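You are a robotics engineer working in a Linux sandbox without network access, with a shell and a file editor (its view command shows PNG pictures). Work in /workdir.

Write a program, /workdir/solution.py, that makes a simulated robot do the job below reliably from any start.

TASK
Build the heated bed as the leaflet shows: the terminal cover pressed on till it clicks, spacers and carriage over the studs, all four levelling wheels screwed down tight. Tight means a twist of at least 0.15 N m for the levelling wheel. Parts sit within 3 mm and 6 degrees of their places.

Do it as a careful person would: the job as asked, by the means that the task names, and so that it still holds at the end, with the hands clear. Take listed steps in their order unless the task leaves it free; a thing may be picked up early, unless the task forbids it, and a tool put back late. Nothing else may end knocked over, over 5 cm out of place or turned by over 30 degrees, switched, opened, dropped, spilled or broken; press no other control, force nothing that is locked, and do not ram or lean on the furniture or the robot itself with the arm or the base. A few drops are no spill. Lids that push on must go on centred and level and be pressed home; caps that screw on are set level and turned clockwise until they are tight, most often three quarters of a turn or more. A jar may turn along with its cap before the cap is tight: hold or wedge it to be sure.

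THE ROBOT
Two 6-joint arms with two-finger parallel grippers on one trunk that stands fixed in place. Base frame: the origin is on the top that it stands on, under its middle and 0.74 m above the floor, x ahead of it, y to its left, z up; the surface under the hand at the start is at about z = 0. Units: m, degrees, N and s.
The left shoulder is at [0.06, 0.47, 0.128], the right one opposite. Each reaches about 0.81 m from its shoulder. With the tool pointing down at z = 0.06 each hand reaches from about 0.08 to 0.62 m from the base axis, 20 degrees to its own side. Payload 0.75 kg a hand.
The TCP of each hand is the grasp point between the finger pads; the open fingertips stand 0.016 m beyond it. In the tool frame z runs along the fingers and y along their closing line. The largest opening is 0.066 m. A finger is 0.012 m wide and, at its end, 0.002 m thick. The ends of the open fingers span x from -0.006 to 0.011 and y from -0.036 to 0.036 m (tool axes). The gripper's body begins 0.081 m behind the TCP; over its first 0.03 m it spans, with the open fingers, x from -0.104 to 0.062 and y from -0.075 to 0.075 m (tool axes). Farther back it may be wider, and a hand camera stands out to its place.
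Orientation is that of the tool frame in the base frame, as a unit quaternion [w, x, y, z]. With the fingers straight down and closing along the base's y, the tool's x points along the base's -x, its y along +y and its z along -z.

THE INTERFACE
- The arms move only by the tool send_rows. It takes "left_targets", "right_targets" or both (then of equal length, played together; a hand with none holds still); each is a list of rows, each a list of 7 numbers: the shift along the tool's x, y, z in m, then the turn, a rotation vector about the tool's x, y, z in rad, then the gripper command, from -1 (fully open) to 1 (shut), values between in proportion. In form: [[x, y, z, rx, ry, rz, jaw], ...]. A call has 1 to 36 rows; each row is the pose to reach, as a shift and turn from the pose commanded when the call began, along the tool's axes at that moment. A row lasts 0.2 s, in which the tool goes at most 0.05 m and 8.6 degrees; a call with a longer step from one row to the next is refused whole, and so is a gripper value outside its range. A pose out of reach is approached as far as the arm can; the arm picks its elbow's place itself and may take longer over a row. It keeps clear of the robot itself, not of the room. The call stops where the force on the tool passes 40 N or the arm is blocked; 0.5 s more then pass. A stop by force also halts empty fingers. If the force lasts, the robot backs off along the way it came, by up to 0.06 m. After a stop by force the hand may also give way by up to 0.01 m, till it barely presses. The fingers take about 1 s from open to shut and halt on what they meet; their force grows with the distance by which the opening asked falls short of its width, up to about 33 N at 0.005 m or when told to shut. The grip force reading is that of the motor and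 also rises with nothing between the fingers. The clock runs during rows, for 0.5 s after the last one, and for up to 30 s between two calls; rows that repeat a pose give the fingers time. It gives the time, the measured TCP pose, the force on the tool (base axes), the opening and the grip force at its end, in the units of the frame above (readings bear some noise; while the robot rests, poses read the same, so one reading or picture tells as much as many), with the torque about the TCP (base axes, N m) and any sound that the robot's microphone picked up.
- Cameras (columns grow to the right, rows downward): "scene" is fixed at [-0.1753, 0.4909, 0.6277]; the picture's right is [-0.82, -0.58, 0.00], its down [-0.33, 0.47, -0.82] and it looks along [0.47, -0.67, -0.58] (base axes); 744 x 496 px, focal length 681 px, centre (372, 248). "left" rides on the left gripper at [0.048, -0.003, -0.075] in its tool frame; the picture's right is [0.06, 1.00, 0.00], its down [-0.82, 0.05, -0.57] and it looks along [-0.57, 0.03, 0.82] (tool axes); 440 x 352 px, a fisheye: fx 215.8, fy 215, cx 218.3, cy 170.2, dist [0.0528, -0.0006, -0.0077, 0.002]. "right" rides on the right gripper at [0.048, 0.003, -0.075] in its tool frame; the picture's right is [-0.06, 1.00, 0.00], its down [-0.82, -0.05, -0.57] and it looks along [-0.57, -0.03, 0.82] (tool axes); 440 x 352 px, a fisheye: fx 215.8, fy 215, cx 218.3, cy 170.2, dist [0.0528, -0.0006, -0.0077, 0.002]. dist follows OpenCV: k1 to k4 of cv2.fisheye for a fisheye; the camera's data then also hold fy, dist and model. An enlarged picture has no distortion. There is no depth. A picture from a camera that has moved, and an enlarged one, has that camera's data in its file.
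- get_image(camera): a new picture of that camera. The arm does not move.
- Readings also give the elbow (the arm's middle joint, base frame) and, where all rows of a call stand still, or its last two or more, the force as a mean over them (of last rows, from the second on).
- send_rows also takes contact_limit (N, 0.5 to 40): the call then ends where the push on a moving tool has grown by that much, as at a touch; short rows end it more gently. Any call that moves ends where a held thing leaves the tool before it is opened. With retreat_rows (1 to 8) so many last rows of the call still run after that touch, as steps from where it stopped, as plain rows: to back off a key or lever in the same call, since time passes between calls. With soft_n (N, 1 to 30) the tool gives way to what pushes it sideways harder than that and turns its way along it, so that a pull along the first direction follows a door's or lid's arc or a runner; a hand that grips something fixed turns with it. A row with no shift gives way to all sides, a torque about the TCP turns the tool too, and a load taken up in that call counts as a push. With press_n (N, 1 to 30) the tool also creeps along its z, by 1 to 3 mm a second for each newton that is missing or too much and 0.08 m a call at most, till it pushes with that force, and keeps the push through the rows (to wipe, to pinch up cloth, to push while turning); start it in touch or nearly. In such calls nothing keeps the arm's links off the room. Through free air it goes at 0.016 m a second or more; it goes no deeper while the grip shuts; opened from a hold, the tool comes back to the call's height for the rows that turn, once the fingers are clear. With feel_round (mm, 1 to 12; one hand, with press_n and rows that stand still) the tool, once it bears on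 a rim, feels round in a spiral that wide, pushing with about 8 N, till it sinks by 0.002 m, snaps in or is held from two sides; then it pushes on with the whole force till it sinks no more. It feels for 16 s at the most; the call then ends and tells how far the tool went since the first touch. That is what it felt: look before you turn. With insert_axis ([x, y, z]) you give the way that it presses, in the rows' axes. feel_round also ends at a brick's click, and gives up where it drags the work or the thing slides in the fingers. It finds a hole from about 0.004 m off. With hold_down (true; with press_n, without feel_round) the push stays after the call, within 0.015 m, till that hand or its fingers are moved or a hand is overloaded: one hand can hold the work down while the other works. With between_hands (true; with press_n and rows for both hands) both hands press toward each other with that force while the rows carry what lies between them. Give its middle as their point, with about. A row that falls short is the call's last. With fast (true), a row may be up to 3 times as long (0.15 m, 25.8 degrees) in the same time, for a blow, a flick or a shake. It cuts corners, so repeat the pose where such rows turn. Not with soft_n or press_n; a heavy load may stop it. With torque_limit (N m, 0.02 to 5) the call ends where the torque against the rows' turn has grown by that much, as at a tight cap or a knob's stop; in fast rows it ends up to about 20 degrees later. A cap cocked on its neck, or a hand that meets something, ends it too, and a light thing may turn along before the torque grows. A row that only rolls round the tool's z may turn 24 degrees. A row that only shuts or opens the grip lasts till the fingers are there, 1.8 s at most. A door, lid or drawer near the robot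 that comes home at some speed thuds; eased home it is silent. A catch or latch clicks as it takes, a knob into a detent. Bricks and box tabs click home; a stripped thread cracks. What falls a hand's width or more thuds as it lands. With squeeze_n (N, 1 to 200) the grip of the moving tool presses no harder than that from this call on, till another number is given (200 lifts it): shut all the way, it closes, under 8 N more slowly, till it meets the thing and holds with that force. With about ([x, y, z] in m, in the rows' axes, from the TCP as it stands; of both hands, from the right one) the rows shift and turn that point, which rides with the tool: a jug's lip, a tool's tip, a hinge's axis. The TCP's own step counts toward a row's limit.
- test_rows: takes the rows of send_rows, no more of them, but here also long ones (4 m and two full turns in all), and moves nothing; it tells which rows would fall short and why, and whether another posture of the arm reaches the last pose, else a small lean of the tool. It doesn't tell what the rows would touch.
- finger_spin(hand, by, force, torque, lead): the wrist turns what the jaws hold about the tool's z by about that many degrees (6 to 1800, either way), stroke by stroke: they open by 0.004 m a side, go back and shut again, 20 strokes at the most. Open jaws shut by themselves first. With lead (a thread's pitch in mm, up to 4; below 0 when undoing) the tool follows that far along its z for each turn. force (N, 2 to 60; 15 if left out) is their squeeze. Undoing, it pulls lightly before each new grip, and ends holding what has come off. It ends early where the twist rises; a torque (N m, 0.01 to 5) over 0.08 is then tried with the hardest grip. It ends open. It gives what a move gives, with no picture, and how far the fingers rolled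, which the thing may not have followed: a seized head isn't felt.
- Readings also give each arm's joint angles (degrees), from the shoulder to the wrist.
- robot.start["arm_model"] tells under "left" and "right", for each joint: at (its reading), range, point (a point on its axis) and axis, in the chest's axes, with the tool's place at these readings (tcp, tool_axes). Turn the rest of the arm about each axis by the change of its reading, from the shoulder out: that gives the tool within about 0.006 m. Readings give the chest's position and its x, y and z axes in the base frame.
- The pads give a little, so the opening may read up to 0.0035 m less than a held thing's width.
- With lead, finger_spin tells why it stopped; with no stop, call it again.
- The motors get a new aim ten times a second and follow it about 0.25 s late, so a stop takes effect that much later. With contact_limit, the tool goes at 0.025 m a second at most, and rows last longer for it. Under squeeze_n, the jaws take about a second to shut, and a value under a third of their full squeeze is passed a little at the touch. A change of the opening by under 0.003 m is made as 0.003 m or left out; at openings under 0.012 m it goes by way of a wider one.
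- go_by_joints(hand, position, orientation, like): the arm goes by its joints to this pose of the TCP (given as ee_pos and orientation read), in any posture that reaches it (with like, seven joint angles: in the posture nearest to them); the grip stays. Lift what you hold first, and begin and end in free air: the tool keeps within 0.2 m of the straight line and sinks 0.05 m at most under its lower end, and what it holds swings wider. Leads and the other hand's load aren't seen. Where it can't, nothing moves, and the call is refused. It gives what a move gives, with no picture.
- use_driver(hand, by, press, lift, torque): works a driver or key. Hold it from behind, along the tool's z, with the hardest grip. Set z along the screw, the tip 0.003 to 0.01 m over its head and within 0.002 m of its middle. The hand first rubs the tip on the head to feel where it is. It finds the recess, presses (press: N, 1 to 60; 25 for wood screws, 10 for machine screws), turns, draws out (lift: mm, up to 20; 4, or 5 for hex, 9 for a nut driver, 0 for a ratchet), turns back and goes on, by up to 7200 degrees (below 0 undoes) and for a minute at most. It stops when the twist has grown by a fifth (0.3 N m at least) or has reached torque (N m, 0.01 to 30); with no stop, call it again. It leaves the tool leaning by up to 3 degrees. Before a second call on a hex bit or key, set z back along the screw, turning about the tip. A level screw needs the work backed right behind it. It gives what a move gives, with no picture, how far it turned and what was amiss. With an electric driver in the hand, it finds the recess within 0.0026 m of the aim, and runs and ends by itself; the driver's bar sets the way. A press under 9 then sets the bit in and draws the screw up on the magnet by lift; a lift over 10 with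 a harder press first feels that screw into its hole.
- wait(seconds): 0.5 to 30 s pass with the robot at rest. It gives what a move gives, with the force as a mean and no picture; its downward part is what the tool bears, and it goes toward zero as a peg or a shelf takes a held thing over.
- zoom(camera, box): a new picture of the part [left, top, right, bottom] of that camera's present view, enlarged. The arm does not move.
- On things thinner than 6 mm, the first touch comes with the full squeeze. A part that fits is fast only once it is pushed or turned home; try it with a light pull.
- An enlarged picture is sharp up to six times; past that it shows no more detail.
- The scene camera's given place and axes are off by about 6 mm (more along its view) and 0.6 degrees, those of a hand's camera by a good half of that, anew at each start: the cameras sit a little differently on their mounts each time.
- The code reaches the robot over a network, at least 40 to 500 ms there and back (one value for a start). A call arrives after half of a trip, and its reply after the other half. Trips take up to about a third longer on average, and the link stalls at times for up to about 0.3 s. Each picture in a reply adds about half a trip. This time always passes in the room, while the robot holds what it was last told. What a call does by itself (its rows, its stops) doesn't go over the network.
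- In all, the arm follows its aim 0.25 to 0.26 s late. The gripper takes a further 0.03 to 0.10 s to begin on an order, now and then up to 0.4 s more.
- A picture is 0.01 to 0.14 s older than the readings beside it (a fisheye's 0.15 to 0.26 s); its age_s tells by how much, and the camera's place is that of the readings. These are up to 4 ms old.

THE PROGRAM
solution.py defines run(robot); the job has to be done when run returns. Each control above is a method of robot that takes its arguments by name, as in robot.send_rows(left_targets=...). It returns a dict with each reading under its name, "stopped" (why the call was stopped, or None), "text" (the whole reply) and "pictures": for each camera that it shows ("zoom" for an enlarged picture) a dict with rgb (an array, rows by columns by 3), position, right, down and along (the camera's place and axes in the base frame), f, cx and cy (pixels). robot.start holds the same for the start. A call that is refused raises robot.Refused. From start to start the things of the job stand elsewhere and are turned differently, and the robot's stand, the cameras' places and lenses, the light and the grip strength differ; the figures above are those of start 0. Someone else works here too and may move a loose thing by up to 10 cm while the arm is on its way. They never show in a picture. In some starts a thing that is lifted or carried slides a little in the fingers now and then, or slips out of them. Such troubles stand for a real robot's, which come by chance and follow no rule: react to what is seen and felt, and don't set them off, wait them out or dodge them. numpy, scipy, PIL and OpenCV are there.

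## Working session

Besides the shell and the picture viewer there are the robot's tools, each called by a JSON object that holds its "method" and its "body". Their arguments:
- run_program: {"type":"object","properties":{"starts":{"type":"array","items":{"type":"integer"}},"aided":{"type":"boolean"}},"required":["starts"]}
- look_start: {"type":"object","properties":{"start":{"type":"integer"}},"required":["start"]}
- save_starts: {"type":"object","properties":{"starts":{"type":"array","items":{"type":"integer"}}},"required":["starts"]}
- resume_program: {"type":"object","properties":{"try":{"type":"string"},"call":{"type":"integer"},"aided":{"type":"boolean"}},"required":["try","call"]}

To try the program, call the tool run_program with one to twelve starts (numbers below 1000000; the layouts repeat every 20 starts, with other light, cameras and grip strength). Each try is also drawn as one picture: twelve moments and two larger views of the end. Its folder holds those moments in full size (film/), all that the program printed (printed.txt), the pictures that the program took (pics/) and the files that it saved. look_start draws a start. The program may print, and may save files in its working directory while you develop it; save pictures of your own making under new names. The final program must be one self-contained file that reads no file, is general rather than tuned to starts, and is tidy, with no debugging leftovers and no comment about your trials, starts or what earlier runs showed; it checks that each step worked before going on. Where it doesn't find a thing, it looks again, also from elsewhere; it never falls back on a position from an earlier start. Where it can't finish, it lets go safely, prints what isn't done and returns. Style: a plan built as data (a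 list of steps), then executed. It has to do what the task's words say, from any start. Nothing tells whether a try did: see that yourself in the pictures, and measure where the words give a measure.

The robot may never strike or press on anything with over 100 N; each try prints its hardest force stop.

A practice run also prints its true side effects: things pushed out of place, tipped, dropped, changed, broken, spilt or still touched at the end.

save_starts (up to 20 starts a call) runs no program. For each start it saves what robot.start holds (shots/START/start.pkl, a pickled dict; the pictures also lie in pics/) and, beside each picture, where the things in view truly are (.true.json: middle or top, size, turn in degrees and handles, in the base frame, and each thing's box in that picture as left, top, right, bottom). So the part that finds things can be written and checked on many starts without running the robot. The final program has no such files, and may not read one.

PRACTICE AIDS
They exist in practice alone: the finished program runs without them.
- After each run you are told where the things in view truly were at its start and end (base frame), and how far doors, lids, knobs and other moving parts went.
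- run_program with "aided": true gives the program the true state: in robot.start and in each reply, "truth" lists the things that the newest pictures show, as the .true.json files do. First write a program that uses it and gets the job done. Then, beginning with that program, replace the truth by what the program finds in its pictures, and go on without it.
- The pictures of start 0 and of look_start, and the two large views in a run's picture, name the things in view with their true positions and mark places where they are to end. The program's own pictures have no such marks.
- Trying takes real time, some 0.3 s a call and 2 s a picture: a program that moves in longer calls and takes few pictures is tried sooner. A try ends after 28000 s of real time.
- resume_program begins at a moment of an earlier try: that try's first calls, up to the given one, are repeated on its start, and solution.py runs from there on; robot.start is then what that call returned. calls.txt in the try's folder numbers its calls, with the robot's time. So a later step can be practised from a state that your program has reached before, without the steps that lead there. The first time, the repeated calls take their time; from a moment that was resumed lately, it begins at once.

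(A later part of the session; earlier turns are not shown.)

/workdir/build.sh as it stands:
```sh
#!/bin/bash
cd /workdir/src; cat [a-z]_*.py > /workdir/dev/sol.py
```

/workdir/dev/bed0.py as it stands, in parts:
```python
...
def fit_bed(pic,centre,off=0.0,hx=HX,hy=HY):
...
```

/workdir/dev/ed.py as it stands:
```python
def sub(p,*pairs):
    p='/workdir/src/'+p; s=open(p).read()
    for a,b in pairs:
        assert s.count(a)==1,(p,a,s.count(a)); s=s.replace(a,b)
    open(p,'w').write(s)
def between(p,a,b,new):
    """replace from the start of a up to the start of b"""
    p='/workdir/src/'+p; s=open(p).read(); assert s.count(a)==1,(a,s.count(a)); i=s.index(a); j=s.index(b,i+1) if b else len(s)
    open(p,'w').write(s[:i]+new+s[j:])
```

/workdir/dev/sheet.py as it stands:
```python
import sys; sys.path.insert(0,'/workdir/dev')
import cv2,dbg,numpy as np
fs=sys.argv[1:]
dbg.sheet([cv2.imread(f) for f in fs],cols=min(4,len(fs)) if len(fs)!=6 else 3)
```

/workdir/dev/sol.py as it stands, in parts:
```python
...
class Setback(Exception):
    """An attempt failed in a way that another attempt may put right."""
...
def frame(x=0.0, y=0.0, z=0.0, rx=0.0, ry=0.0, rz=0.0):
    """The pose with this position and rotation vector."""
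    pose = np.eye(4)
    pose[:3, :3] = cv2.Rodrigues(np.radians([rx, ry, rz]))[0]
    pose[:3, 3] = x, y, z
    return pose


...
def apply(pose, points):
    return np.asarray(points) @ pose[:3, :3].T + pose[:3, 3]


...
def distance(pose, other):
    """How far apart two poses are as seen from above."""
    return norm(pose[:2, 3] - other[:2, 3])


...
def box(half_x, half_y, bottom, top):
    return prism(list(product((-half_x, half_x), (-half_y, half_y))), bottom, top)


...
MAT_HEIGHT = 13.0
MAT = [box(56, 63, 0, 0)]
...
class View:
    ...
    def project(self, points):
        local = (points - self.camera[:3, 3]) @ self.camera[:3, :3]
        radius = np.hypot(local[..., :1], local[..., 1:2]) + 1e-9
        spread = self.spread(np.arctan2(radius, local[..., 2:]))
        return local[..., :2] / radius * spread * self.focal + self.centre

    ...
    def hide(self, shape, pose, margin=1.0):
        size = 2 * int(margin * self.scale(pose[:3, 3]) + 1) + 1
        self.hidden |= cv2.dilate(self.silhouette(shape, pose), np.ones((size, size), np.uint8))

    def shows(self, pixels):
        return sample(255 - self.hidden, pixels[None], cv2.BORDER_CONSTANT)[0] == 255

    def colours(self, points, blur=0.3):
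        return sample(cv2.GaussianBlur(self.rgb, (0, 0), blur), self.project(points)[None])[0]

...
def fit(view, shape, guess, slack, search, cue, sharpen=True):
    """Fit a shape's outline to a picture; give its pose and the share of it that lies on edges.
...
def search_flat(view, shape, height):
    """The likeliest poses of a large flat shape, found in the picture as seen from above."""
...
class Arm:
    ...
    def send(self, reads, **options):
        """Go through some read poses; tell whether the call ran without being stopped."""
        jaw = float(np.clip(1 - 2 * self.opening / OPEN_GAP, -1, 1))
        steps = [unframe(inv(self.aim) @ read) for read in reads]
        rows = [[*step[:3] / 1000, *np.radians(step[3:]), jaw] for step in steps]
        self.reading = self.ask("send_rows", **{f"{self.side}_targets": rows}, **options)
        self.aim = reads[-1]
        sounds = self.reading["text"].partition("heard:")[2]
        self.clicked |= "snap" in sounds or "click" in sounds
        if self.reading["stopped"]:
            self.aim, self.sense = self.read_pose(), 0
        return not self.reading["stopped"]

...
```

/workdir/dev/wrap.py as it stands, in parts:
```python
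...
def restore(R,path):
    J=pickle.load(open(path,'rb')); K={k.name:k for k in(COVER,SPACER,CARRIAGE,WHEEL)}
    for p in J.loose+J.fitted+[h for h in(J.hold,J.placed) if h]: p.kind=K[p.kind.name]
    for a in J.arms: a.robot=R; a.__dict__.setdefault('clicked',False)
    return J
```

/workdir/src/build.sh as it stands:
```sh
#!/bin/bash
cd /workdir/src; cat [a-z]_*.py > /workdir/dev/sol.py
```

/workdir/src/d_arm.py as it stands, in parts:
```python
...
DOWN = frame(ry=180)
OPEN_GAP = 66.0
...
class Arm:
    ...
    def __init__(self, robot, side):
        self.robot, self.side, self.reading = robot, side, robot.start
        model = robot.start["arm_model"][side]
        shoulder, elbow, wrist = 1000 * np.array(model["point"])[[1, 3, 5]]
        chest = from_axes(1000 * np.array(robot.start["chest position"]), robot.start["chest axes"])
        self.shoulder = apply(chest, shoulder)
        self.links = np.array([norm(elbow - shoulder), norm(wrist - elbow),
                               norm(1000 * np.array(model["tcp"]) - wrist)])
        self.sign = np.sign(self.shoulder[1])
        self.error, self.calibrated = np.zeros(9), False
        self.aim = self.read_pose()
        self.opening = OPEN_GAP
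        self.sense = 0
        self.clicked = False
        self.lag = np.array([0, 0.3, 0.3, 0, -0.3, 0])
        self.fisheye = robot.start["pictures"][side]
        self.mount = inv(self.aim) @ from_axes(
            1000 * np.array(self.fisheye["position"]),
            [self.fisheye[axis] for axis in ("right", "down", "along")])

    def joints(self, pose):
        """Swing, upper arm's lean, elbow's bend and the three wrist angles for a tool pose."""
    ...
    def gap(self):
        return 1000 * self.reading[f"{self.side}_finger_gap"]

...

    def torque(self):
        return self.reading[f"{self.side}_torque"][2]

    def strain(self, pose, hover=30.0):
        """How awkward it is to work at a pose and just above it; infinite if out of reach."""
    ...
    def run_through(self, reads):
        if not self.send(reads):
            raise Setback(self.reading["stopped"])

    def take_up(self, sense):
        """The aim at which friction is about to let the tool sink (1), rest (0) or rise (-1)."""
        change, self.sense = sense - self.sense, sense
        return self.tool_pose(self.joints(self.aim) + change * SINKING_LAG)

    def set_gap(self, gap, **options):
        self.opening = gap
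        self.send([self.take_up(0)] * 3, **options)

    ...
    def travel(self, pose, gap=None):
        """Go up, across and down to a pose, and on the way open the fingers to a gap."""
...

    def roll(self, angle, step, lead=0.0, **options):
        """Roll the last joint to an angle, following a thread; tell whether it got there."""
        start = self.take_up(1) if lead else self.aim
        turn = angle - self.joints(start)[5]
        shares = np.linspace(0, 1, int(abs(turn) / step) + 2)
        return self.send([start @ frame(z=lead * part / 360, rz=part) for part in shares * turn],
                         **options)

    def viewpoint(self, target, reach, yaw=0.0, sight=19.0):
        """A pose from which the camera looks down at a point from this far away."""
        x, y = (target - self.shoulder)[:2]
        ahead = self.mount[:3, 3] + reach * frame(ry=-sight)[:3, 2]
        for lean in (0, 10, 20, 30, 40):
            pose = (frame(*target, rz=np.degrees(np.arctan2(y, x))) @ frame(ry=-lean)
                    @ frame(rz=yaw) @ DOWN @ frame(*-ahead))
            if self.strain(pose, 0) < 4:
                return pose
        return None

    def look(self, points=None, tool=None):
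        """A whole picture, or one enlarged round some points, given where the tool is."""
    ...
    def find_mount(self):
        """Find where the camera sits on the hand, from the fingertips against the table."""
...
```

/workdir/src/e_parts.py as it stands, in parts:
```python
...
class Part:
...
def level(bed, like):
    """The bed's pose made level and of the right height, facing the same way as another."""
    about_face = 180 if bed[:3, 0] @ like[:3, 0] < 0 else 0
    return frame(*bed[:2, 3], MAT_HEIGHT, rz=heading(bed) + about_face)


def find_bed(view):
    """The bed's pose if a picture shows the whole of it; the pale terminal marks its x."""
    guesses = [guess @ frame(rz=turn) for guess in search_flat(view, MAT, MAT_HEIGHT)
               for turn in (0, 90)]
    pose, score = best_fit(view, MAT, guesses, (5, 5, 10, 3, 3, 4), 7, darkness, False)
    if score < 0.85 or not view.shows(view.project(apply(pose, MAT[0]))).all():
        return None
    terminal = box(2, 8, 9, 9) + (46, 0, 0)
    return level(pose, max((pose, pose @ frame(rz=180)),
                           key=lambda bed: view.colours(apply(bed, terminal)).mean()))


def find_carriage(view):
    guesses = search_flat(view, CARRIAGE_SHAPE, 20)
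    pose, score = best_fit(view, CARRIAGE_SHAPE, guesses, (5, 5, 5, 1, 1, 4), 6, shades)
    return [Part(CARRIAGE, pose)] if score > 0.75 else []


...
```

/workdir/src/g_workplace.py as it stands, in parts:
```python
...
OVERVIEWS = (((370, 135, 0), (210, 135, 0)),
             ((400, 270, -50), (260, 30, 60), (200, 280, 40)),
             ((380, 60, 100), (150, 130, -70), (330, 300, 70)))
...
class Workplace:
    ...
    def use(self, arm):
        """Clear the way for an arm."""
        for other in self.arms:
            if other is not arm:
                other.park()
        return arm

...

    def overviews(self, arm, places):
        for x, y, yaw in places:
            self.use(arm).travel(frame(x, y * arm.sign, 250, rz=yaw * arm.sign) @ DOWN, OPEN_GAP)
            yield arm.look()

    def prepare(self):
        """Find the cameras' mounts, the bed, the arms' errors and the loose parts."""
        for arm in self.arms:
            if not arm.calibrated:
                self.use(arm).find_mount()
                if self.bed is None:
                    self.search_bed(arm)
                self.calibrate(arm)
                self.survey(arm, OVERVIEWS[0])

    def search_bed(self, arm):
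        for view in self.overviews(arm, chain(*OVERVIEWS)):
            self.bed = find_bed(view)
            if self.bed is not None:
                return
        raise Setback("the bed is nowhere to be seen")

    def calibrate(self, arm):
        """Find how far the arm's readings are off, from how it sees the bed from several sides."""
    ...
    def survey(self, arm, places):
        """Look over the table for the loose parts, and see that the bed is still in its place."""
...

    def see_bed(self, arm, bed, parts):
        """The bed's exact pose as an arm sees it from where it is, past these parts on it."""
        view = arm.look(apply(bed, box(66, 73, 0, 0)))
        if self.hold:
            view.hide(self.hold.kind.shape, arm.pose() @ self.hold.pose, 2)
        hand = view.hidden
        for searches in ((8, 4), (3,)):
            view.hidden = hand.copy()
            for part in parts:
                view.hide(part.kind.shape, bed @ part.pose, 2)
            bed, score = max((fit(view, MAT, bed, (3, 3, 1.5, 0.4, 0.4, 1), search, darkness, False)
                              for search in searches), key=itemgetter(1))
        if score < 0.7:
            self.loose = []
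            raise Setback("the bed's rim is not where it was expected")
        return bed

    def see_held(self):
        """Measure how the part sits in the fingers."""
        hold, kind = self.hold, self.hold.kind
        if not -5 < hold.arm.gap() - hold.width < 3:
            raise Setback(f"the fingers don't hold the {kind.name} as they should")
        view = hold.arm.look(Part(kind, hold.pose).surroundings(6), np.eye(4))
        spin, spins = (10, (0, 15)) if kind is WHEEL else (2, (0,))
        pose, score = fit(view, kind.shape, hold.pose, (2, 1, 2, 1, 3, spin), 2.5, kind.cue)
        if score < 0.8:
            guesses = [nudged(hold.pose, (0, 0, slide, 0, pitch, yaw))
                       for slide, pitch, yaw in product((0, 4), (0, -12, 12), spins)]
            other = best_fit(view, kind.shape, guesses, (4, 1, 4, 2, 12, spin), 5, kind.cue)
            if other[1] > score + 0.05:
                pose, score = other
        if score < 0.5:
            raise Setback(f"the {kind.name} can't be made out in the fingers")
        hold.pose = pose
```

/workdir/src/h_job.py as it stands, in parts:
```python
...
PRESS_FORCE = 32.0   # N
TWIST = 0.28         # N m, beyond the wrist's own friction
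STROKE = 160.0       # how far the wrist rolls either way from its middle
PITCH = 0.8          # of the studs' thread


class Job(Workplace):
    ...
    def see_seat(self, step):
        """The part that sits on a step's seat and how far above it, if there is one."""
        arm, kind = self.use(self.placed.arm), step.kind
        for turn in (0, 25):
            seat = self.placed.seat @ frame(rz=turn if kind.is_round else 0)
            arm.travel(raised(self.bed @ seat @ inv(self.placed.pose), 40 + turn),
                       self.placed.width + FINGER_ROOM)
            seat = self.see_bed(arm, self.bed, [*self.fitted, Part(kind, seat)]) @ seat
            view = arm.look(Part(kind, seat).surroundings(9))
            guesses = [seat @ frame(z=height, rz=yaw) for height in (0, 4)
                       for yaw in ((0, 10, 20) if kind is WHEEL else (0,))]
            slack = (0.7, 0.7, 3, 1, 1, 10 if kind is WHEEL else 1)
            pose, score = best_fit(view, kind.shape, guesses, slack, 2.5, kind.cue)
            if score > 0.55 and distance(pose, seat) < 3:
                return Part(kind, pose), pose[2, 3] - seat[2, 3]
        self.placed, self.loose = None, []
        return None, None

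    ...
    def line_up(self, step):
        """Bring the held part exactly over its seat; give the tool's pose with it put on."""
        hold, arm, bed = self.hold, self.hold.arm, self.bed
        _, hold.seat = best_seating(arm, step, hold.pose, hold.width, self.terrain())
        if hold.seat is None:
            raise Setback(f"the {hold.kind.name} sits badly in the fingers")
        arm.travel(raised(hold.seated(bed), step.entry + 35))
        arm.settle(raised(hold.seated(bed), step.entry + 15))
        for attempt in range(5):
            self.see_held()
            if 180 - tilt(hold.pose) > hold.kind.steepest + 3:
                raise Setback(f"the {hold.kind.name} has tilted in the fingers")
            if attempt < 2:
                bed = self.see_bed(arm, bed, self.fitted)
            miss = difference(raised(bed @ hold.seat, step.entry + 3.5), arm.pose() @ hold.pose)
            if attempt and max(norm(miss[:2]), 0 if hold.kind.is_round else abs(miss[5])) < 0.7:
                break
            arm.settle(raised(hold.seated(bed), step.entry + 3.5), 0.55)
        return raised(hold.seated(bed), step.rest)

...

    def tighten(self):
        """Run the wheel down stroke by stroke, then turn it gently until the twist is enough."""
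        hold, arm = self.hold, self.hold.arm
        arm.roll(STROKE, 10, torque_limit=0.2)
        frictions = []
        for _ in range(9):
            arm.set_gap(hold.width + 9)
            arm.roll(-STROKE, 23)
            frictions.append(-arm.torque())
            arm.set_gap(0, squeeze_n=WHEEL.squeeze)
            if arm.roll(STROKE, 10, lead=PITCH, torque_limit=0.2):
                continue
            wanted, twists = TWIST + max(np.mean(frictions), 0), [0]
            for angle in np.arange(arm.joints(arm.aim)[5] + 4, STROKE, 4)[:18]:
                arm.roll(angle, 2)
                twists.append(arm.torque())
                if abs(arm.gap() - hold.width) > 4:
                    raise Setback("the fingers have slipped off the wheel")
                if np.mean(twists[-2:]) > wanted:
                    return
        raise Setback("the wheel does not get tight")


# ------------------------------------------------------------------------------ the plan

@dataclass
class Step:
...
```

```bash
cd /workdir && sed -n '/> line_up/,/SAY.*rim/p' runs/019_start0/log.txt | sed 's/  */ /g; s/send_rows //; s/stops so far[^s]*//' | cut -c1-250 | tail -n +14 | head -90
```

```text
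 = settle 4 [-0.2 0.4 -1.1 0. 0. 0. ]
#259 zoom camera=right box=[161, 85, 272, 193]
 fit#259 wheel n=1 score=0.89 [ 1.7 -0. 13.3] d [ 1.1 0.1 -0.1 -0. 0.2 -3.6] tilt 179.4
 = see_held [ 1.7 -0. 13.3] axis [-0.01 0. -1. ] gap 34.2
#260 zoom camera=right box=[85, 0, 386, 159]
 fit#260 mat n=3 score=1.00 [349.2 -64.5 13.2] d [-0.1 0.5 -0.7 0. 0.1 -0. ] tilt 0.1
#261 t=518 R9 [ 389.3 -104.2 68.1] F [1.2 0.8 2.5] Tz -0.06 gap 34.2 32.9
#262 t=520 R8 [ 391.7 -106.5 68.4] F [0.7 1.5 2.8] Tz -0.03 gap 34.2 33.0
#263 t=522 R8 [ 389.1 -103.9 67.9] F [1.4 0.5 2.9] Tz -0.06 gap 34.2 32.8
#264 t=525 R8 [ 390.1 -105.2 68.9] F [0.6 1.4 3.3] Tz -0.07 gap 34.2 33.0
 = settle 4 [ 0.3 -0.3 0.8 -0.2 -0.2 -0.4]
#265 zoom camera=right box=[161, 83, 272, 191]
 fit#265 wheel n=1 score=0.90 [ 1.7 -0.1 13.3] d [ 0. -0. -0. -0.1 0. -0.1] tilt 179.4
 = see_held [ 1.7 -0.1 13.3] axis [-0.01 0. -1. ] gap 34.2
#266 t=527 R5 [ 390.4 -105. 57.4] F [ 0.1 -0.2 7. ] Tz -0.04 gap 34.2 33.0
 = lower 1.8 F 7.0
#267 t=528 R1 [ 390.4 -104.9 57.3] F [ 3.2 3.8 11.1] Tz -0.02 gap 34.2 33.3
 = lower 1.9 F 11.1
#268 t=531 R9 torque_limit=0.2 [ 388.6 -105.5 57. ] F [ 0.3 0.6 11.8] Tz 0.12 gap 34.2 33.4
#269 t=532 R3 [ 389.8 -105.4 54.6] F [ 0. -1.9 -0.2] Tz 0.06 gap 45.4 0.1
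#270 t=536 R15 [ 390.3 -105. 55.1] F [0.8 1.7 0.6] Tz -0.04 gap 45.4 0.0
#271 t=538 R3 squeeze_n=40 [ 390. -104.5 55.1] F [1.6 2.2 1.2] Tz 0.01 gap 34.4 33.1
#272 t=545 R34 torque_limit=0.2 [ 389.7 -104.3 54. ] F [3. 1.6 7.8] Tz 0.12 gap 34.4 32.6
#273 t=547 R3 [ 388.3 -106.5 53.9] F [-3.8 -4. -1.7] Tz 0.06 gap 45.6 0.2
#274 t=550 R15 [ 389.4 -105.5 54.3] F [-1.8 -2.2 -1. ] Tz -0.07 gap 45.6 0.1
#275 t=552 R3 squeeze_n=40 [ 389.4 -105.3 54.3] F [-1.7 -0.5 -0.5] Tz -0.07 gap 34.4 33.6
#276 t=560 R34 torque_limit=0.2 [ 389.3 -105.1 53.2] F [1. 0.4 8.2] Tz 0.15 gap 34.4 32.9
#277 t=561 R3 [ 390.6 -106.4 52.4] F [-1.2 -2.7 -1.3] Tz 0.0 gap 45.6 0.1
#278 t=564 R15 [ 391.1 -105.4 52.5] F [2.4 3.3 0. ] Tz -0.06 gap 45.6 0.1
#279 t=566 R3 squeeze_n=40 [ 391. -104.5 52.4] F [ 2.2 2.8 -0.5] Tz 0.03 gap 34.0 33.0
#280 t=576 R34 torque_limit=0.2 [ 389.6 -104.5 52.1] F [-2.3 -2. 3.3] Tz 0.2 gap 34.2 32.9
#281 t=578 R3 [ 391.2 -107.4 52.3] F [-0.9 -1.5 0.2] Tz 0.04 gap 45.4 0.1
#282 t=582 R15 [ 391.2 -107.5 52.5] F [-3.6 -3.6 -0.8] Tz -0.11 gap 45.4 0.2
#283 t=584 R3 squeeze_n=40 [ 389.5 -105.2 53.7] F [-6.8 -5.3 -0.1] Tz 0.03 gap 34.2 32.8
#284 t=591 R34 torque_limit=0.2 [ 389.7 -104.5 52.9] F [-1.9 -1.9 6.7] Tz 0.09 gap 34.2 33.3
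#285 t=592 R3 [ 392.1 -106.5 52.3] F [-1.7 -2. 0.1] Tz 0.01 gap 45.1 0.1
#286 t=596 R15 [ 391.3 -106.6 52.2] F [-2.8 -2.3 0.1] Tz -0.03 gap 45.1 0.0
#287 t=598 R3 squeeze_n=40 [ 390. -105.4 52.4] F [-1.7 -2.6 -0.1] Tz 0.07 gap 34.4 33.1
#288 t=604 R34 torque_limit=0.2 [367.8 -98. 50.7] F [0.8 2.3 1.2] Tz -0.07 gap 0.0 25.8 stopped in row 25 (right hand): the held thing left the tool; the commanded pose is now the measured one
#289 t=606 R4 [367.8 -97.9 50.7] F [-0.2 1.5 0.4] Tz 0.04 gap 0.0 26.5
> let_go
#290 t=608 R3 [ 364.3 -106.8 50.6] F [-6.9 -7.2 6.9] Tz 0.08 gap 48.1 0.0
#291 t=610 R6 [369.6 -99.1 82.9] F [ 0. -0.2 -4.1] Tz 0.05 gap 50.2 0.1
** SAY screw a wheel down on stud 1: the fingers have slipped off the wheel
> see_seat levelling wheel
#292 t=612 R5 [ 388.5 -106.2 90.4] F [ 1.5 3.5 -0.1] Tz 0.07 gap 50.2 0.1
#293 zoom camera=right box=[99, 0, 369, 141]
 fit#293 mat n=3 score=0.31 [347.7 -65. 10.3] d [ 0. 0. -0.1 0. 0. 0. ] tilt 0.0
** SAY screw a wheel down on stud 1: the bed's rim is not where it was expected
```

```bash
cd /workdir && grep -l 'torque_limit' runs/*/log.txt runs/*/printed.txt 2>/dev/null; grep -h 'torque_limit\|finger_spin' runs/01[2-6]*/log.txt | sed 's/  */ /g; s/send_rows //' | cut -c1-330 | head -40; ls runs/019_start0 runs/019_start0/film
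```

```text
runs/016_start3/log.txt
runs/017_start0/log.txt
runs/017_start13/log.txt
runs/017_start8/log.txt
runs/019_start0/log.txt
#228 t=458 finger_spin hand=right by=360 force=15 torque=0.3 lead=0.8 [ 392.8 -108.4 54.1] F [-1.3 -1.6 0.8] Tz 0.05 gap 65.8 0.1 fingers rolled: 186.0 strokes: 5
#231 t=525 finger_spin hand=right by=360 force=15 torque=0.3 lead=0.8 [ 395.6 -105.9 50.5] F [2.5 3.1 0.2] Tz -0.01 gap 65.8 0.0 fingers rolled: 3.0 strokes: 3
#234 t=594 finger_spin hand=right by=360 force=15 torque=0.3 lead=0.8 [ 394.5 -105.7 51.2] F [2.6 3.1 1.3] Tz 0.04 gap 65.8 0.0 fingers rolled: 3.0 strokes: 3
#237 t=659 finger_spin hand=right by=360 force=15 torque=0.3 lead=0.8 [ 398.1 -108. 49.3] F [-2.1 -1. 2.7] Tz 0.02 gap 66.1 0.0 fingers rolled: 3.0 strokes: 3
#232 t=396 R5 torque_limit=0.25 [ 391.5 -108.3 55.9] F [1.7 3.1 2.1] Tz 0.11 gap 34.8 20.4
#233 t=398 R5 torque_limit=0.25 [ 391.6 -108.1 55.8] F [-1.5 -1.4 -0.7] Tz 0.07 gap 34.8 19.1
#234 t=400 R5 torque_limit=0.25 [ 391.2 -108.4 55.8] F [-3.5 -2.7 -0.8] Tz 0.11 gap 34.8 19.5
#235 t=401 R4 torque_limit=0.25 [ 391.9 -108. 55.8] F [ 2.9 3.2 -0.1] Tz 0.11 gap 34.8 19.6
#236 t=403 R5 torque_limit=0.25 [ 391.8 -108.3 55.7] F [0.5 0.6 0.5] Tz 0.1 gap 34.8 19.2
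#237 t=404 R5 torque_limit=0.25 [ 391.4 -108.6 55.6] F [-3.9 -4.5 -1. ] Tz 0.07 gap 34.8 19.4
#238 t=406 R5 torque_limit=0.25 [ 391.5 -108.5 55.6] F [-3.2 -3.4 -0.6] Tz 0.1 gap 34.8 20.0
#239 t=408 R5 torque_limit=0.25 [ 391.4 -108.4 55.5] F [-2.8 -3.7 -0.1] Tz 0.07 gap 34.8 19.1
#244 t=416 R5 torque_limit=0.25 [ 391.8 -108.4 55.7] F [ 1.1 1.6 -0.4] Tz 0.14 gap 34.5 18.0
#245 t=418 R5 torque_limit=0.25 [ 391.5 -108.4 55.7] F [-3.1 -3. -1.2] Tz 0.1 gap 34.5 18.1
#246 t=419 R4 torque_limit=0.25 [ 391.5 -108.6 55.7] F [-3.9 -3.7 0.6] Tz 0.08 gap 34.5 17.8
#247 t=421 R5 torque_limit=0.25 [ 391.7 -108.6 55.7] F [-3.4 -3.8 0.5] Tz 0.16 gap 34.5 17.7
#248 t=422 R5 torque_limit=0.25 [ 391.6 -108.6 55.6] F [-2.1 -3.2 -0.3] Tz 0.11 gap 34.5 17.6
#249 t=424 R5 torque_limit=0.25 [ 391.9 -108.3 55.5] F [ 2.4 2.2 -0.6] Tz 0.15 gap 34.5 18.0
#250 t=426 R5 torque_limit=0.25 [ 391.9 -108.4 55.4] F [0.2 1.5 0.5] Tz 0.1 gap 34.5 17.4
#251 t=427 R5 torque_limit=0.25 [ 391.7 -108.5 55.3] F [-0.9 -0.3 0.6] Tz 0.08 gap 34.5 17.6
#256 t=435 R4 torque_limit=0.25 [ 392.2 -109. 55.5] F [-4.6 -4.6 -0.9] Tz 0.08 gap 34.5 19.3
#257 t=437 R5 torque_limit=0.25 [ 392.2 -109. 55.4] F [-0.7 -0.4 -0.4] Tz 0.1 gap 34.5 19.3
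#258 t=438 R4 torque_limit=0.25 [ 392. -109. 55.4] F [2.2 2. 0.9] Tz 0.13 gap 34.5 18.9
#259 t=440 R5 torque_limit=0.25 [ 391.4 -108.6 55.2] F [1.7 2. 1. ] Tz 0.07 gap 34.5 19.2
#260 t=442 R5 torque_limit=0.25 [ 390.9 -107.9 54.9] F [1.8 2.5 0.3] Tz 0.1 gap 34.5 19.2
#261 t=443 R4 torque_limit=0.25 [ 390.6 -107.7 54.9] F [-4.4 -2.8 -0.1] Tz 0.05 gap 34.5 19.3
#262 t=444 R5 torque_limit=0.25 [ 390.9 -107.6 54.9] F [-3.7 -3. 1.1] Tz 0.1 gap 34.5 18.4
#263 t=446 R4 torque_limit=0.25 [ 391.8 -107.4 54.9] F [-0.8 0.8 0.2] Tz 0.06 gap 34.5 19.2
#268 t=454 R5 torque_limit=0.25 [ 392.1 -108.4 55.1] F [ 1.9 2.1 -0.2] Tz 0.08 gap 34.5 17.5
#269 t=455 R4 torque_limit=0.25 [ 392.2 -108.5 55.1] F [ 1.9 1.9 -0.2] Tz 0.15 gap 34.5 17.4
#270 t=457 R5 torque_limit=0.25 [ 391.8 -108.5 55. ] F [-1.1 -0.6 0. ] Tz 0.1 gap 34.5 17.6
#271 t=458 R4 torque_limit=0.25 [ 391.4 -108.8 54.9] F [ 2.3 2.9 -0.8] Tz 0.11 gap 34.5 18.1
#272 t=460 R5 torque_limit=0.25 [ 391.1 -108.1 54.6] F [2.5 3.1 0.3] Tz 0.11 gap 34.5 17.6
#273 t=462 R5 torque_limit=0.25 [ 390.8 -108. 54.7] F [-4.8 -4. 0.1] Tz 0.09 gap 34.5 17.9
#274 t=463 R5 torque_limit=0.25 [ 391.3 -107.7 54.7] F [-5.2 -4.2 0.5] Tz 0.05 gap 34.5 17.1
#275 t=465 R5 torque_limit=0.25 [ 391.3 -107.7 54.8] F [-1.2 1.3 0.3] Tz 0.12 gap 34.5 17.2
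#280 t=473 R4 torque_limit=0.25 [ 392.6 -109.1 55.4] F [-3.8 -3.6 0.6] Tz 0.15 gap 34.8 19.2
#281 t=474 R5 torque_limit=0.25 [ 392.5 -109.1 55.3] F [-0.9 -1.1 -0.7] Tz 0.24 gap 34.8 19.4
#282 t=476 R4 torque_limit=0.25 [ 391.8 -109.4 55.3] F [ 0. -0.2 0.8] Tz 0.45 gap 34.5 18.1
#283 t=477 R5 torque_limit=0.25 [ 384.8 -115.2 55.2] F [-6.6 -8.2 9.3] Tz 0.56 gap 28.7 19.1
runs/019_start0:
calls.txt
ck
film
film.png
fits
log.txt
pics
printed.txt
solution.py

runs/019_start0/film:
00_465s.png
01_490s.png
02_490s.png
03_518s.png
04_518s.png
05_545s.png
06_545s.png
07_576s.png
08_576s.png
09_608s.png
10_608s.png
11_631s.png
```

```bash
cd /workdir && cat > /tmp/e.py <<'E'
from ed import *
between('d_arm.py','    def roll(self','    def viewpoint(','''    def roll(self, turn, sense=0):
        """Roll the last joint; give the torque about the vertical that it then bears."""
        start = self.take_up(sense)
        parts = np.linspace(0, turn, int(abs(turn) / 23) + 2)
        self.run_through([start @ frame(rz=part) for part in parts])
        return self.reading[f"{self.side}_torque"][2]

    def feel_drag(self):
        """Measure the last joint's own friction, in free air."""
        self.roll(-80)
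        self.drag = np.mean([self.roll(10) for _ in range(12)])

''')
sub('d_arm.py',('''    def torque(self):
        return self.reading[f"{self.side}_torque"][2]

''',''),("        self.clicked = False\n","        self.clicked = False\n        self.drag = 0.0\n"))
between('h_job.py','    def tighten(self):','\n\n# ------------------------------------------------------------------------------ the plan','''    def tighten(self):
        """Turn the wheel a little at a time, with new grips as needed, until it is tight."""
        hold, arm = self.hold, self.hold.arm
        twists = [TWIST]
        for _ in range(150):
            turn = 20 if twists[-1] < 0.6 * TWIST else 6
            angle = arm.joints(arm.aim)[5]
            if angle + turn > STROKE:
                arm.set_gap(hold.width + 9)
                arm.roll(-STROKE - angle)
                arm.set_gap(0)
            twists.append(arm.roll(turn, 1) - arm.drag)
            if abs(arm.gap() - hold.width) > 4:
                raise Setback("the fingers have slipped off the wheel")
            if min(twists[-2:]) > TWIST:
                return
        raise Setback("the wheel does not get tight")
''')
sub('h_job.py',("TWIST = 0.28 ","TWIST = 0.25 "),("PITCH = 0.8          # of the studs' thread\n",""),
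("STROKE = 160.0 ","STROKE = 163.0 "))
between('e_parts.py','def find_bed(view):','def find_carriage(','''def fit_bed(view, bed, parts, slack=(3, 3, 1.5, 0.4, 0.4, 1)):
    """Fit the rim of the bed's mat, as far as it shows past these parts on it."""
    hand = view.hidden
    for searches in ((8, 4), (3,)):
        view.hidden = hand.copy()
        for part in parts:
            view.hide(part.kind.shape, bed @ part.pose, 2)
        bed, score = max((fit(view, MAT, bed, slack, search, darkness, False)
                          for search in searches), key=itemgetter(1))
    view.hidden = hand
    return bed, score


def find_bed(view, known=None, parts=()):
    """The bed's pose if a picture shows the whole of it; the pale terminal marks its x."""
    guesses = [guess @ frame(rz=turn) for guess in search_flat(view, MAT, MAT_HEIGHT)
               for turn in (0, 90)]
    if known is not None:
        guesses = [known, *(level(guess, known) for guess in guesses)]
    pose, score = max((fit_bed(view, guess, parts, (5, 5, 10, 3, 3, 4)) for guess in guesses),
                      key=itemgetter(1))
    if score < 0.85 or not view.shows(view.project(apply(pose, MAT[0]))).all():
        return None
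    if known is None:
        terminal = box(2, 8, 9, 9) + (46, 0, 0)
        known = max((pose, pose @ frame(rz=180)),
                    key=lambda bed: view.colours(apply(bed, terminal)).mean())
    return level(pose, known)


''')
between('g_workplace.py','    def see_bed(self','    def see_held(','''    def see_bed(self, arm, parts):
        """The bed's exact pose as an arm sees it from where it is, past these parts on it."""
        view = self.look(arm, apply(self.bed, box(66, 73, 0, 0)))
        bed, score = fit_bed(view, self.bed, parts)
        if score < 0.7:
            self.loose = []
            raise Setback("the bed's rim is not where it was expected")
        self.bed = level(bed, self.bed)
        return bed

''')
sub('g_workplace.py',('''    def overviews(self, arm, places):
        for x, y, yaw in places:
            self.use(arm).travel(frame(x, y * arm.sign, 250, rz=yaw * arm.sign) @ DOWN, OPEN_GAP)
            yield arm.look()
''','''    def look(self, arm, points=None):
        view = arm.look(points)
        if self.hold:
            view.hide(self.hold.kind.shape, self.hold.arm.pose() @ self.hold.pose, 2)
        return view

    def overviews(self, arm, places):
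        for x, y, yaw in places:
            self.use(arm).travel(frame(x, y * arm.sign, 250, rz=yaw * arm.sign) @ DOWN,
                                 None if self.hold else OPEN_GAP)
            yield self.look(arm)
'''),
('''                self.use(arm).find_mount()
                if self.bed is None:
                    self.search_bed(arm)
                self.calibrate(arm)
                self.survey(arm, OVERVIEWS[0])
''','''                self.use(arm).find_mount()
                arm.feel_drag()
                if self.bed is None:
                    self.search_bed(arm)
                self.calibrate(arm)
        if not self.loose:
            for arm in self.arms[::-1]:
                self.survey(arm, OVERVIEWS[0])
'''),
('''            bed = find_bed(view)
            if bed is not None and distance(bed, self.bed) > 25:
                self.bed = level(bed, self.bed)
''','''            bed = find_bed(view, self.bed, self.fitted)
            if bed is not None and distance(bed, self.bed) > 6:
                self.bed = bed
'''))
sub('h_job.py',("self.see_bed(arm, self.bed, [*self.fitted, Part(kind, seat)])","self.see_bed(arm, [*self.fitted, Part(kind, seat)])"),
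("bed = self.see_bed(arm, bed, self.fitted)","bed = self.see_bed(arm, self.fitted)"))
E
PYTHONPATH=dev python3 /tmp/e.py && ./build.sh; grep -h "fit#.* mat n=6" runs/017_start*/log.txt | cut -c1-140; ls runs/019_start0/pics | tr '\n' ' '; ls shots | tr '\n' ' '; ls dev
```

```text
   fit#5 mat n=6 score=0.98 [346.7 -45.3  14.5] d [ 0.7 -1.3  1.5  3.   0.1 -4. ] tilt 3.0
   fit#13 mat n=6 score=0.96 [349.8 -65.    9.3] d [-0.2  1.  -3.7  0.7 -0.1 -5.5] tilt 0.7
   fit#15 mat n=6 score=0.93 [350.7 -67.   11.5] d [ 0.7 -1.  -1.5 -0.5  1.  -1.9] tilt 1.1
   fit#30 mat n=6 score=0.97 [344.6 -67.5  10.6] d [-1.4 -3.5 -2.4  0.1 -0.3 -5.3] tilt 0.3
   fit#32 mat n=6 score=0.39 [ 300.9 -205.2   18. ] d [ 0.9 -1.2  5.   0.8  0.1  1.6] tilt 0.8
   fit#5 mat n=6 score=0.96 [336.9 -65.   14.1] d [-1.1 -1.   1.1  0.8  2.2  4.8] tilt 2.4
   fit#13 mat n=6 score=0.95 [366.3 -70.3   9.7] d [ 0.3 -0.3 -3.3  0.5 -0.1 -5.2] tilt 0.5
   fit#15 mat n=6 score=0.94 [369.3 -71.   11.6] d [-6.7  5.  -1.4  0.1  0.1 -3.1] tilt 0.2
   fit#28 mat n=6 score=0.94 [358.2 -75.5   9.1] d [-1.8 -3.5 -3.9 -0.3  0.4 -5.4] tilt 0.5
   fit#30 mat n=6 score=0.04 [ 159.  -198.6   17.9] d [ 1.  -0.6  4.9 -0.9 -0.3  1.1] tilt 1.0
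   fit#5 mat n=6 score=0.96 [344.3 -68.6   9.7] d [ 0.3 -0.6 -3.3  0.2  1.1 -4.6] tilt 1.1
   fit#13 mat n=6 score=0.96 [360.5 -64.1   9.3] d [ 0.5 -0.1 -3.7  0.6 -0.3  2.7] tilt 0.7
   fit#15 mat n=6 score=0.87 [360.6 -68.5  11.9] d [ 0.6 -0.5 -1.1 -0.2  0.8 -1.3] tilt 0.9
   fit#29 mat n=6 score=0.94 [354.  -69.3  11.4] d [-2.  -1.3 -1.6 -0.3 -0.4 -5.6] tilt 0.4
   fit#31 mat n=6 score=0.33 [538.8  88.7   2.2] d [  0.8   0.7 -10.8  -0.6   2.8   0.2] tilt 2.8
   fit#48 mat n=6 score=0.95 [360.6 -64.    9.5] d [ 0.6  0.  -3.5  0.6  0.1 -5.3] tilt 0.7
   fit#50 mat n=6 score=0.91 [360.5 -68.   12.2] d [ 0.5 -0.  -0.8 -0.4  0.6 -1.3] tilt 0.8
   fit#53 mat n=6 score=0.97 [353.8 -69.6  11.4] d [-0.2 -1.6 -1.6 -0.2 -0.3 -5.5] tilt 0.4
   fit#55 mat n=6 score=0.31 [534.3 102.4  23. ] d [ 0.3  4.4 10.  -1.9 -2.   0.2] tilt 2.7
276_zoom.json 276_zoom.png 281_right.json 281_right.png 282_zoom.json 282_zoom.png 285_zoom.json 285_zoom.png 293_zoom.json 293_zoom.png 296_zoom.json 296_zoom.png 297_zoom.json 297_zoom.png 302_zoom.json 302_zoom.png 303_zoom.json 303_zoom.png 309_zoom.json 309_zoom.png 340_zoom.json 340_zoom.png 342_zoom.json 342_zoom.png 344_zoom.json 344_zoom.png 346_zoom.json 346_zoom.png 348_zoom.json 348_zoom.png 350_zoom.json 350_zoom.png 352_zoom.json 352_zoom.png 354_zoom.json 354_zoom.png 356_zoom.json 356_zoom.png 0 1 10 11 12 13 14 15 16 17 18 19 2 3 4 5 6 7 8 9 __pycache__
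bed0.py
dbg.py
ed.py
kin0.py
lg.sh
lib0.py
plot.py
sheet.py
sm.sh
sol.py
wrap.py
```

```bash
cd /workdir && cat > /tmp/e.py <<'E'
from ed import *
sub('g_workplace.py',('''        bed, score = fit_bed(view, self.bed, parts)
        if score < 0.7:
''','''        bed, score = fit_bed(view, self.bed, parts)
        if score < 0.85:
            bed, score = max((fit_bed(view, frame(x, y) @ self.bed, parts)
                              for x, y in product((0, -9, 9), repeat=2)), key=itemgetter(1))
        if score < 0.7:
'''),("distance(bed, self.bed) > 6","distance(bed, self.bed) > 12"))
E
PYTHONPATH=dev python3 /tmp/e.py && ./build.sh; sed -i "s/a.__dict__.setdefault('clicked',False)/a.__dict__.setdefault('clicked',False); a.__dict__.setdefault('drag',0.06)/" dev/wrap.py
```

```text
(no output)
```

{"method": "resume_program", "body": {"try": "017_start0", "call": 234, "aided": true}}

```text
start 0: the program ran to its end; ended at 1068 s after 287 calls; force stops 0; side effects: none; picture: runs/020_start0/film.png
truly, at the start (base frame, m): silicone spacer middle [0.289, 0.156, 0.019], turned 175.0 degrees; silicone spacer middle [0.236, -0.041, 0.019], turned 98.0 degrees; silicone spacer middle [0.216, -0.116, 0.008], turned 90.0 degrees; silicone spacer middle [0.165, 0.115, 0.009], turned 124.0 degrees; bed carriage middle [0.415, 0.147, 0.019], turned -79.0 degrees; terminal cover middle [0.228, 0.026, 0.017], turned -166.0 degrees; levelling wheel middle [0.453, -0.069, 0.016], turned -115.0 degrees; levelling wheel middle [0.318, -0.28, 0.016], turned -67.0 degrees; levelling wheel middle [0.308, 0.1, 0.016], turned 156.0 degrees; levelling wheel middle [0.371, -0.223, 0.016], turned 82.0 degrees; heated bed middle [0.35, -0.06, 0.027],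 turned -90.0 degrees; bed kit board middle [0.35, -0.06, 0.008], turned -90.0 degrees; teal t-shirt middle [0.365, 0.423, 0.039], its own corners (two of the hem, then the upper outer ends) [[0.361, 0.343, 0.006], [0.342, 0.419, 0.005], [0.464, 0.44, 0.005], [0.292, 0.363, 0.007]], the middle of its top edge [0.418, 0.514, 0.005], 17% lying open; washing tub middle [0.375, 0.415, 0.03], turned 0.0 degrees; heated bed leaflet middle [0.617, -0.066, 0.133], turned -83.0 degrees
truly, at the end (base frame, m): silicone spacer middle [0.28, 0.023, 0.023], turned -22.0 degrees; silicone spacer middle [0.28, -0.072, 0.023], turned -69.0 degrees; silicone spacer middle [0.36, -0.073, 0.023], turned 177.0 degrees; silicone spacer middle [0.361, 0.022, 0.023], turned 93.0 degrees; bed carriage middle [0.32, -0.025, 0.04], turned -90.0 degrees; terminal cover middle [0.366, -0.025, 0.02], turned 90.0 degrees; levelling wheel middle [0.424, -0.037, 0.016], turned -116.0 degrees; levelling wheel middle [0.36, -0.073, 0.04], turned -99.0 degrees; levelling wheel middle [0.28, 0.134, 0.016], turned 156.0 degrees; levelling wheel middle [0.28, -0.072, 0.042], turned -81.0 degrees; teal t-shirt middle [0.365, 0.423, 0.039], its own corners (two of the hem, then the upper outer ends) [[0.361, 0.343, 0.006], [0.342, 0.419, 0.005], [0.464, 0.44, 0.005], [0.292, 0.363, 0.007]], the middle of its top edge [0.418, 0.514, 0.005], 17% lying open; folded teal t-shirt middle [0.322, -0.5, 0.052], turned -90.0 degrees; washing tub middle [0.375, 0.415, 0.03], turned 0.0 degrees; folded teal t-shirt middle [0.333, -0.501, 0.031], turned -89.0 degrees; folded teal t-shirt middle [0.324, -0.498, 0.01], turned -91.0 degrees; heated bed middle [0.32, -0.025, 0.027], turned -90.0 degrees
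screw a wheel down on stud 2: the fingers have slipped off the wheel
screw a wheel down on stud 2: the bed's rim is not where it was expected
screw a wheel down on stud 2: the bed's rim is not where it was expected
screw a wheel down on stud 2: the bed's rim is not where it was expected
screw a wheel down on stud 2: the bed's rim is not where it was expected
screw a wheel down on stud 2: the bed's rim is not where it was expected
screw a wheel down on stud 2: the bed's rim is not where it was expected
screw a wheel down on stud 2: the bed's rim is not where it was expected
screw a wheel down on stud 2: the bed's rim is not where it was expected
screw a wheel down on stud 2: the bed's rim is not where it was expected
Not done: screw a wheel down on stud 2
Not done: screw a wheel down on stud 3
Not done: screw a wheel down on stud 4
```

```bash
cd /workdir; cat > dev/tw.py <<'E'
"""compact view of the wheel strokes in a log"""
import sys,re
on=False; row=[]
def flush():
    if row: print('    '+' '.join(row)); row.clear()
for l in open(f'/workdir/runs/{sys.argv[1]}/log.txt'):
    m=re.match(r'#(\d+) t=\d+ send_rows ([LR])(\d+) .*?\[(.*?)\] F \[(.*?)\] Tz (\S+) gap (\S+) (\S+)(.*)',l)
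    if l.startswith('====='): flush(); on='wheel' in l; on and print(l.strip())
    if not on: continue
    if m:
        p=[float(x) for x in m[4].split()]; F=[float(x) for x in m[5].split()]
        if m[3]=='2' and float(m[7])<40:
            row.append(f'{float(m[6])*100:.0f}' if len(sys.argv)<3 else f'{float(m[6])*100:.0f}({p[0]:.1f},{p[1]:.1f}|{F[0]:.0f},{F[1]:.0f},{F[2]:.0f}|{m[7]})'); last=(p,F)
        elif p[2]<62 and len(sys.argv)<3:
            if float(m[7])<40: flush(); print(f'#{m[1]} {m[2]}{m[3]}',p,F,m[6],m[7],m[9][:80] if 'stopped' in m[9] or 'heard' in m[9] else '')
        elif p[2]<62: flush(); print(f'#{m[1]} {m[2]}{m[3]}',p,F,m[6],m[7],m[9][:80] if 'stopped' in m[9] or 'heard' in m[9] else '')
    elif l.startswith(('**','  = see_seat','> wiggle')): flush(); print(l.strip())
flush()
E
python3 dev/tw.py 020_start0 | head -40
```

```text
===== screw a wheel down on stud 1
#247 R3 [314.9, -276.6, 29.3] [-1.7, -2.1, -1.0] 0.0 34.2 
#248 R4 [316.8, -275.2, 52.6] [-0.9, -0.2, -5.1] -0.02 34.2 
#257 R5 [389.1, -103.8, 57.8] [-0.9, 0.3, 5.9] -0.06 34.2 
#258 R1 [389.1, -103.8, 57.7] [-2.8, -3.0, 6.2] -0.07 34.2 
    8 6 10 13
#265 R3 [390.1, -103.2, 56.7] [1.0, 0.9, 1.4] -0.04 34.2 
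    9 10 10 12 12 13 12 12 7 9 10 7 11 13 13 7
#284 R3 [390.0, -103.6, 55.7] [1.2, 1.7, -0.6] -0.08 34.2 
    10 5 12 10 14 12 11 13 13 13 13 6 10 11 11 10
#303 R3 [389.9, -104.2, 54.8] [-2.3, -1.8, 0.9] -0.06 34.4 
    9 6 7 11 7 9 12 10 11 10 10 12 8 5 9 13
#322 R3 [390.3, -104.1, 54.5] [-3.2, -3.0, 0.2] 0.03 34.4 
    7 9 10 11 15 12 8 7 13 13 15 7 9 7 11 9
#341 R3 [389.3, -104.9, 54.1] [-3.4, -2.6, -0.4] -0.05 34.2 
    8 11 8 15 27 32 39
= see_seat -0.4
===== screw a wheel down on stud 2
#362 R3 [368.4, -220.5, 28.5] [-2.4, -1.3, -0.3] -0.08 34.2 
#363 R4 [370.1, -219.5, 50.3] [-0.6, -0.2, -4.3] 0.02 34.2 
    2 12 9 11 14 12 17 14 10 14 11 11 8 14 9 10 7
#393 R3 [309.0, -100.8, 56.8] [-1.1, -1.1, 1.2] -0.06 0.0 
    5
** SAY screw a wheel down on stud 2: the fingers have slipped off the wheel
** SAY screw a wheel down on stud 2: the bed's rim is not where it was expected
** SAY screw a wheel down on stud 2: the bed's rim is not where it was expected
** SAY screw a wheel down on stud 2: the bed's rim is not where it was expected
** SAY screw a wheel down on stud 2: the bed's rim is not where it was expected
** SAY screw a wheel down on stud 2: the bed's rim is not where it was expected
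** SAY screw a wheel down on stud 2: the bed's rim is not where it was expected
** SAY screw a wheel down on stud 2: the bed's rim is not where it was expected
** SAY screw a wheel down on stud 2: the bed's rim is not where it was expected
** SAY screw a wheel down on stud 2: the bed's rim is not where it was expected
** SAY Not done: screw a wheel down on stud 2
** SAY Not done: screw a wheel down on stud 3
** SAY Not done: screw a wheel down on stud 4
```

```bash
cd /workdir && sed -n '/stud 2$/,/SAY.*rim/p' runs/020_start0/log.txt | sed -n '/> line_up/,$p' | sed 's/  */ /g; s/send_rows //; s/stops so far[^s]*//' | cut -c1-200 | head -70; ls runs/020_start0/film
```

```text
> line_up levelling wheel
#365 t=662 R21 [ 335.9 -155.1 100.1] F [-3.2 -5. -1.1] Tz -0.06 gap 34.2 33.4
#366 t=665 R15 [ 307.8 -106. 99.4] F [-3.4 -6. -1.9] Tz -0.06 gap 34.2 33.2
#367 t=668 R8 [ 309.2 -104.2 78.6] F [ 0.7 -0.1 3.1] Tz -0.03 gap 34.2 32.5
 = settle 1 [ 1.7 -1.3 0.1 -0.2 -0.6 -0.2]
#368 zoom camera=right box=[160, 86, 272, 194]
 fit#368 wheel n=1 score=0.91 [ 1.1 -0.1 15.1] d [ 0.8 -0. 2.7 0.2 -0.1 -0.4] tilt 179.6
 = see_held [ 1.1 -0.1 15.1] axis [-0. 0.01 -1. ] gap 34.2
#369 zoom camera=right box=[55, 0, 325, 152]
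 fit#369 mat n=3 score=1.00 [350.9 -64.8 13.9] d [ 0.9 -0.2 0.9 0.2 0.1 -0.1] tilt 0.2
#370 t=671 R8 [ 308. -104. 71.6] F [0. 0.9 2.8] Tz 0.02 gap 34.2 33.2
 = settle 1 [ 0.1 -0.3 1.2 -0.4 0.2 0.1]
#371 zoom camera=right box=[161, 84, 271, 190]
 fit#371 wheel n=1 score=0.89 [ 1.1 -0.1 15. ] d [ 0. 0. -0.1 0.1 -0.1 0. ] tilt 179.6
 = see_held [ 1.1 -0.1 15. ] axis [-0. 0.01 -1. ] gap 34.2
#372 zoom camera=right box=[51, 0, 333, 153]
 fit#372 mat n=3 score=1.00 [350.6 -65.2 14. ] d [-0.3 -0.2 1. 0.1 0.1 0. ] tilt 0.2
#373 t=674 R5 [ 308.5 -103.4 63.8] F [ 0.7 0.2 14.3] Tz -0.02 gap 34.2 33.4
 = lower 5.6 F 14.3
#374 t=675 R2 [ 309.2 -102.9 60.1] F [-1. -1.8 13.8] Tz 0.02 gap 34.2 33.8
 = lower 2.0 F 13.8
#375 t=676 R2 [ 309. -103.1 57.4] F [-0.3 0.2 14.1] Tz 0.12 gap 34.2 32.6
#376 t=677 R2 [ 309.2 -103.4 57.4] F [-1.5 -3.1 12.6] Tz 0.09 gap 34.2 32.8
#377 t=678 R2 [ 309.3 -103.6 57.3] F [-1.8 -3.7 12.3] Tz 0.11 gap 34.2 32.5
#378 t=679 R2 [ 309.1 -103.6 57.5] F [-1.4 -4.3 13.3] Tz 0.14 gap 34.2 33.4
#379 t=680 R2 [ 308.8 -103.7 57.4] F [-2.6 -3.3 13.4] Tz 0.12 gap 34.2 33.5
#380 t=682 R2 [ 308.7 -104. 57.1] F [-1.4 -1.8 15.7] Tz 0.17 gap 34.2 33.3
#381 t=683 R2 [ 308.4 -103.9 57.1] F [-2.8 -4.4 12.7] Tz 0.14 gap 34.2 33.5
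#382 t=684 R2 [ 308.2 -103.6 57.1] F [-2.5 -3.3 12.5] Tz 0.1 gap 34.2 33.2
#383 t=685 R2 [ 307.9 -103.3 57.1] F [-1.7 -0.5 11.4] Tz 0.14 gap 34.2 33.2
#384 t=686 R2 [ 307.8 -103. 56.8] F [-2.4 -4.3 12.4] Tz 0.11 gap 34.2 33.1
#385 t=687 R2 [ 307.7 -102.6 56.7] F [-2.7 -2.1 11.1] Tz 0.11 gap 34.2 33.0
#386 t=689 R2 [ 307.7 -102.2 57.1] F [-2.3 -1.1 11. ] Tz 0.08 gap 34.2 33.0
#387 t=690 R2 [ 307.9 -101.9 57. ] F [-1.2 -0.6 9.1] Tz 0.14 gap 34.2 33.1
#388 t=691 R2 [ 308.2 -101.8 56.9] F [-1. -1.3 10.4] Tz 0.09 gap 34.2 33.1
#389 t=692 R2 [ 308.6 -101.7 56.8] F [-0.4 -0.7 9.5] Tz 0.1 gap 34.2 32.7
#390 t=693 R2 [ 308.8 -101.5 56.6] F [-0.5 0.3 10.2] Tz 0.07 gap 34.2 33.0
#391 t=695 R3 [ 307.9 -102.9 52. ] F [0.3 1.2 1. ] Tz 0.06 gap 45.1 0.0
#392 t=698 R15 [ 309.3 -100.2 57.2] F [1.5 2.2 2.1] Tz -0.04 gap 45.1 0.0
#393 t=700 R3 [ 309. -100.8 56.8] F [-1.1 -1.1 1.2] Tz -0.06 gap 0.0 26.0
#394 t=702 R2 [ 307.8 -102.6 50.7] F [-0.1 0.3 2.7] Tz 0.05 gap 0.0 25.2
> let_go
#395 t=703 R3 [ 310. -104.1 50.9] F [ 0.5 0. -0.7] Tz 0.07 gap 50.4 0.0
#396 t=705 R6 [ 309.6 -103.8 85.4] F [-0.1 -0.2 -4.7] Tz 0.06 gap 50.4 0.0
** SAY screw a wheel down on stud 2: the fingers have slipped off the wheel
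> see_seat levelling wheel
#397 t=706 R3 [ 307.6 -107.5 87.8] F [ 0.4 1.1 -4.5] Tz -0.04 gap 50.4 0.1
#398 zoom camera=right box=[57, 0, 316, 139]
 fit#398 mat n=30 score=0.29 [343.2 -56.8 12.8] d [-0.3 -0. -0.1 -0. -0. -0.3] tilt 0.1
** SAY screw a wheel down on stud 2: the bed's rim is not where it was expected
** SAY Not done: screw a wheel down on stud 2
** SAY Not done: screw a wheel down on stud 3
** SAY Not done: screw a wheel down on stud 4
00_465s.png
01_489s.png
02_545s.png
03_574s.png
04_637s.png
05_671s.png
06_746s.png
07_788s.png
08_876s.png
09_924s.png
10_1028s.png
11_1068s.png
```

```bash
cd /workdir && grep -v '^#' runs/020_start0/log.txt | sed -n '/SAY.*rim/,$p' | head -14 | cut -c1-200; python3 dev/sheet.py $(ls runs/020_start0/fits/*mat.png | sed -n '/0398/,$p' | head -6)
```

```text
** SAY screw a wheel down on stud 2: the bed's rim is not where it was expected
   fit#403 mat n=21 score=1.00 [314.9 -31.4   9.9] d [-1.1  0.6 -3.1  0.1 -0.8 -1.7] tilt 0.8
   fit#405 mat n=21 score=0.00 [350.7 -65.2  13. ] d [ 0.  0.  0.  0.  0. -0.] tilt 0.0
  = survey ('wh', 427, -44) ('wh', 278, 127) ('wh', 277, -96)
   fit#408 mat n=21 score=1.00 [321.  -28.2  11. ] d [-1.  -0.2 -2.  -0.3  0.3 -5.8] tilt 0.4
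   fit#410 mat n=21 score=1.00 [322.8 -30.8   9.6] d [-1.2 -0.8 -3.4 -0.6 -0.1  1.9] tilt 0.6
  = survey ('wh', 429, -43) ('wh', 289, -73) ('wh', 284, 127)
> see_seat levelling wheel
   fit#413 mat n=30 score=0.29 [340.2 -60.1  12.4] d [-0.2 -0.  -0.1 -0.   0.  -0.2] tilt 0.1
** SAY screw a wheel down on stud 2: the bed's rim is not where it was expected
   fit#418 mat n=21 score=1.00 [314.7 -30.9  11.2] d [-1.3 -0.9 -1.8  0.4 -0.5  2.1] tilt 0.6
   fit#420 mat n=21 score=0.00 [350.7 -65.2  13. ] d [ 0.  0.  0.  0.  0. -0.] tilt 0.0
  = survey ('wh', 427, -44) ('wh', 279, 127) ('wh', 277, -96)
   fit#423 mat n=21 score=0.70 [320.7 -35.3   9.7] d [ 0.7 -7.3 -3.3  0.3 -0.2  2. ] tilt 0.4
```

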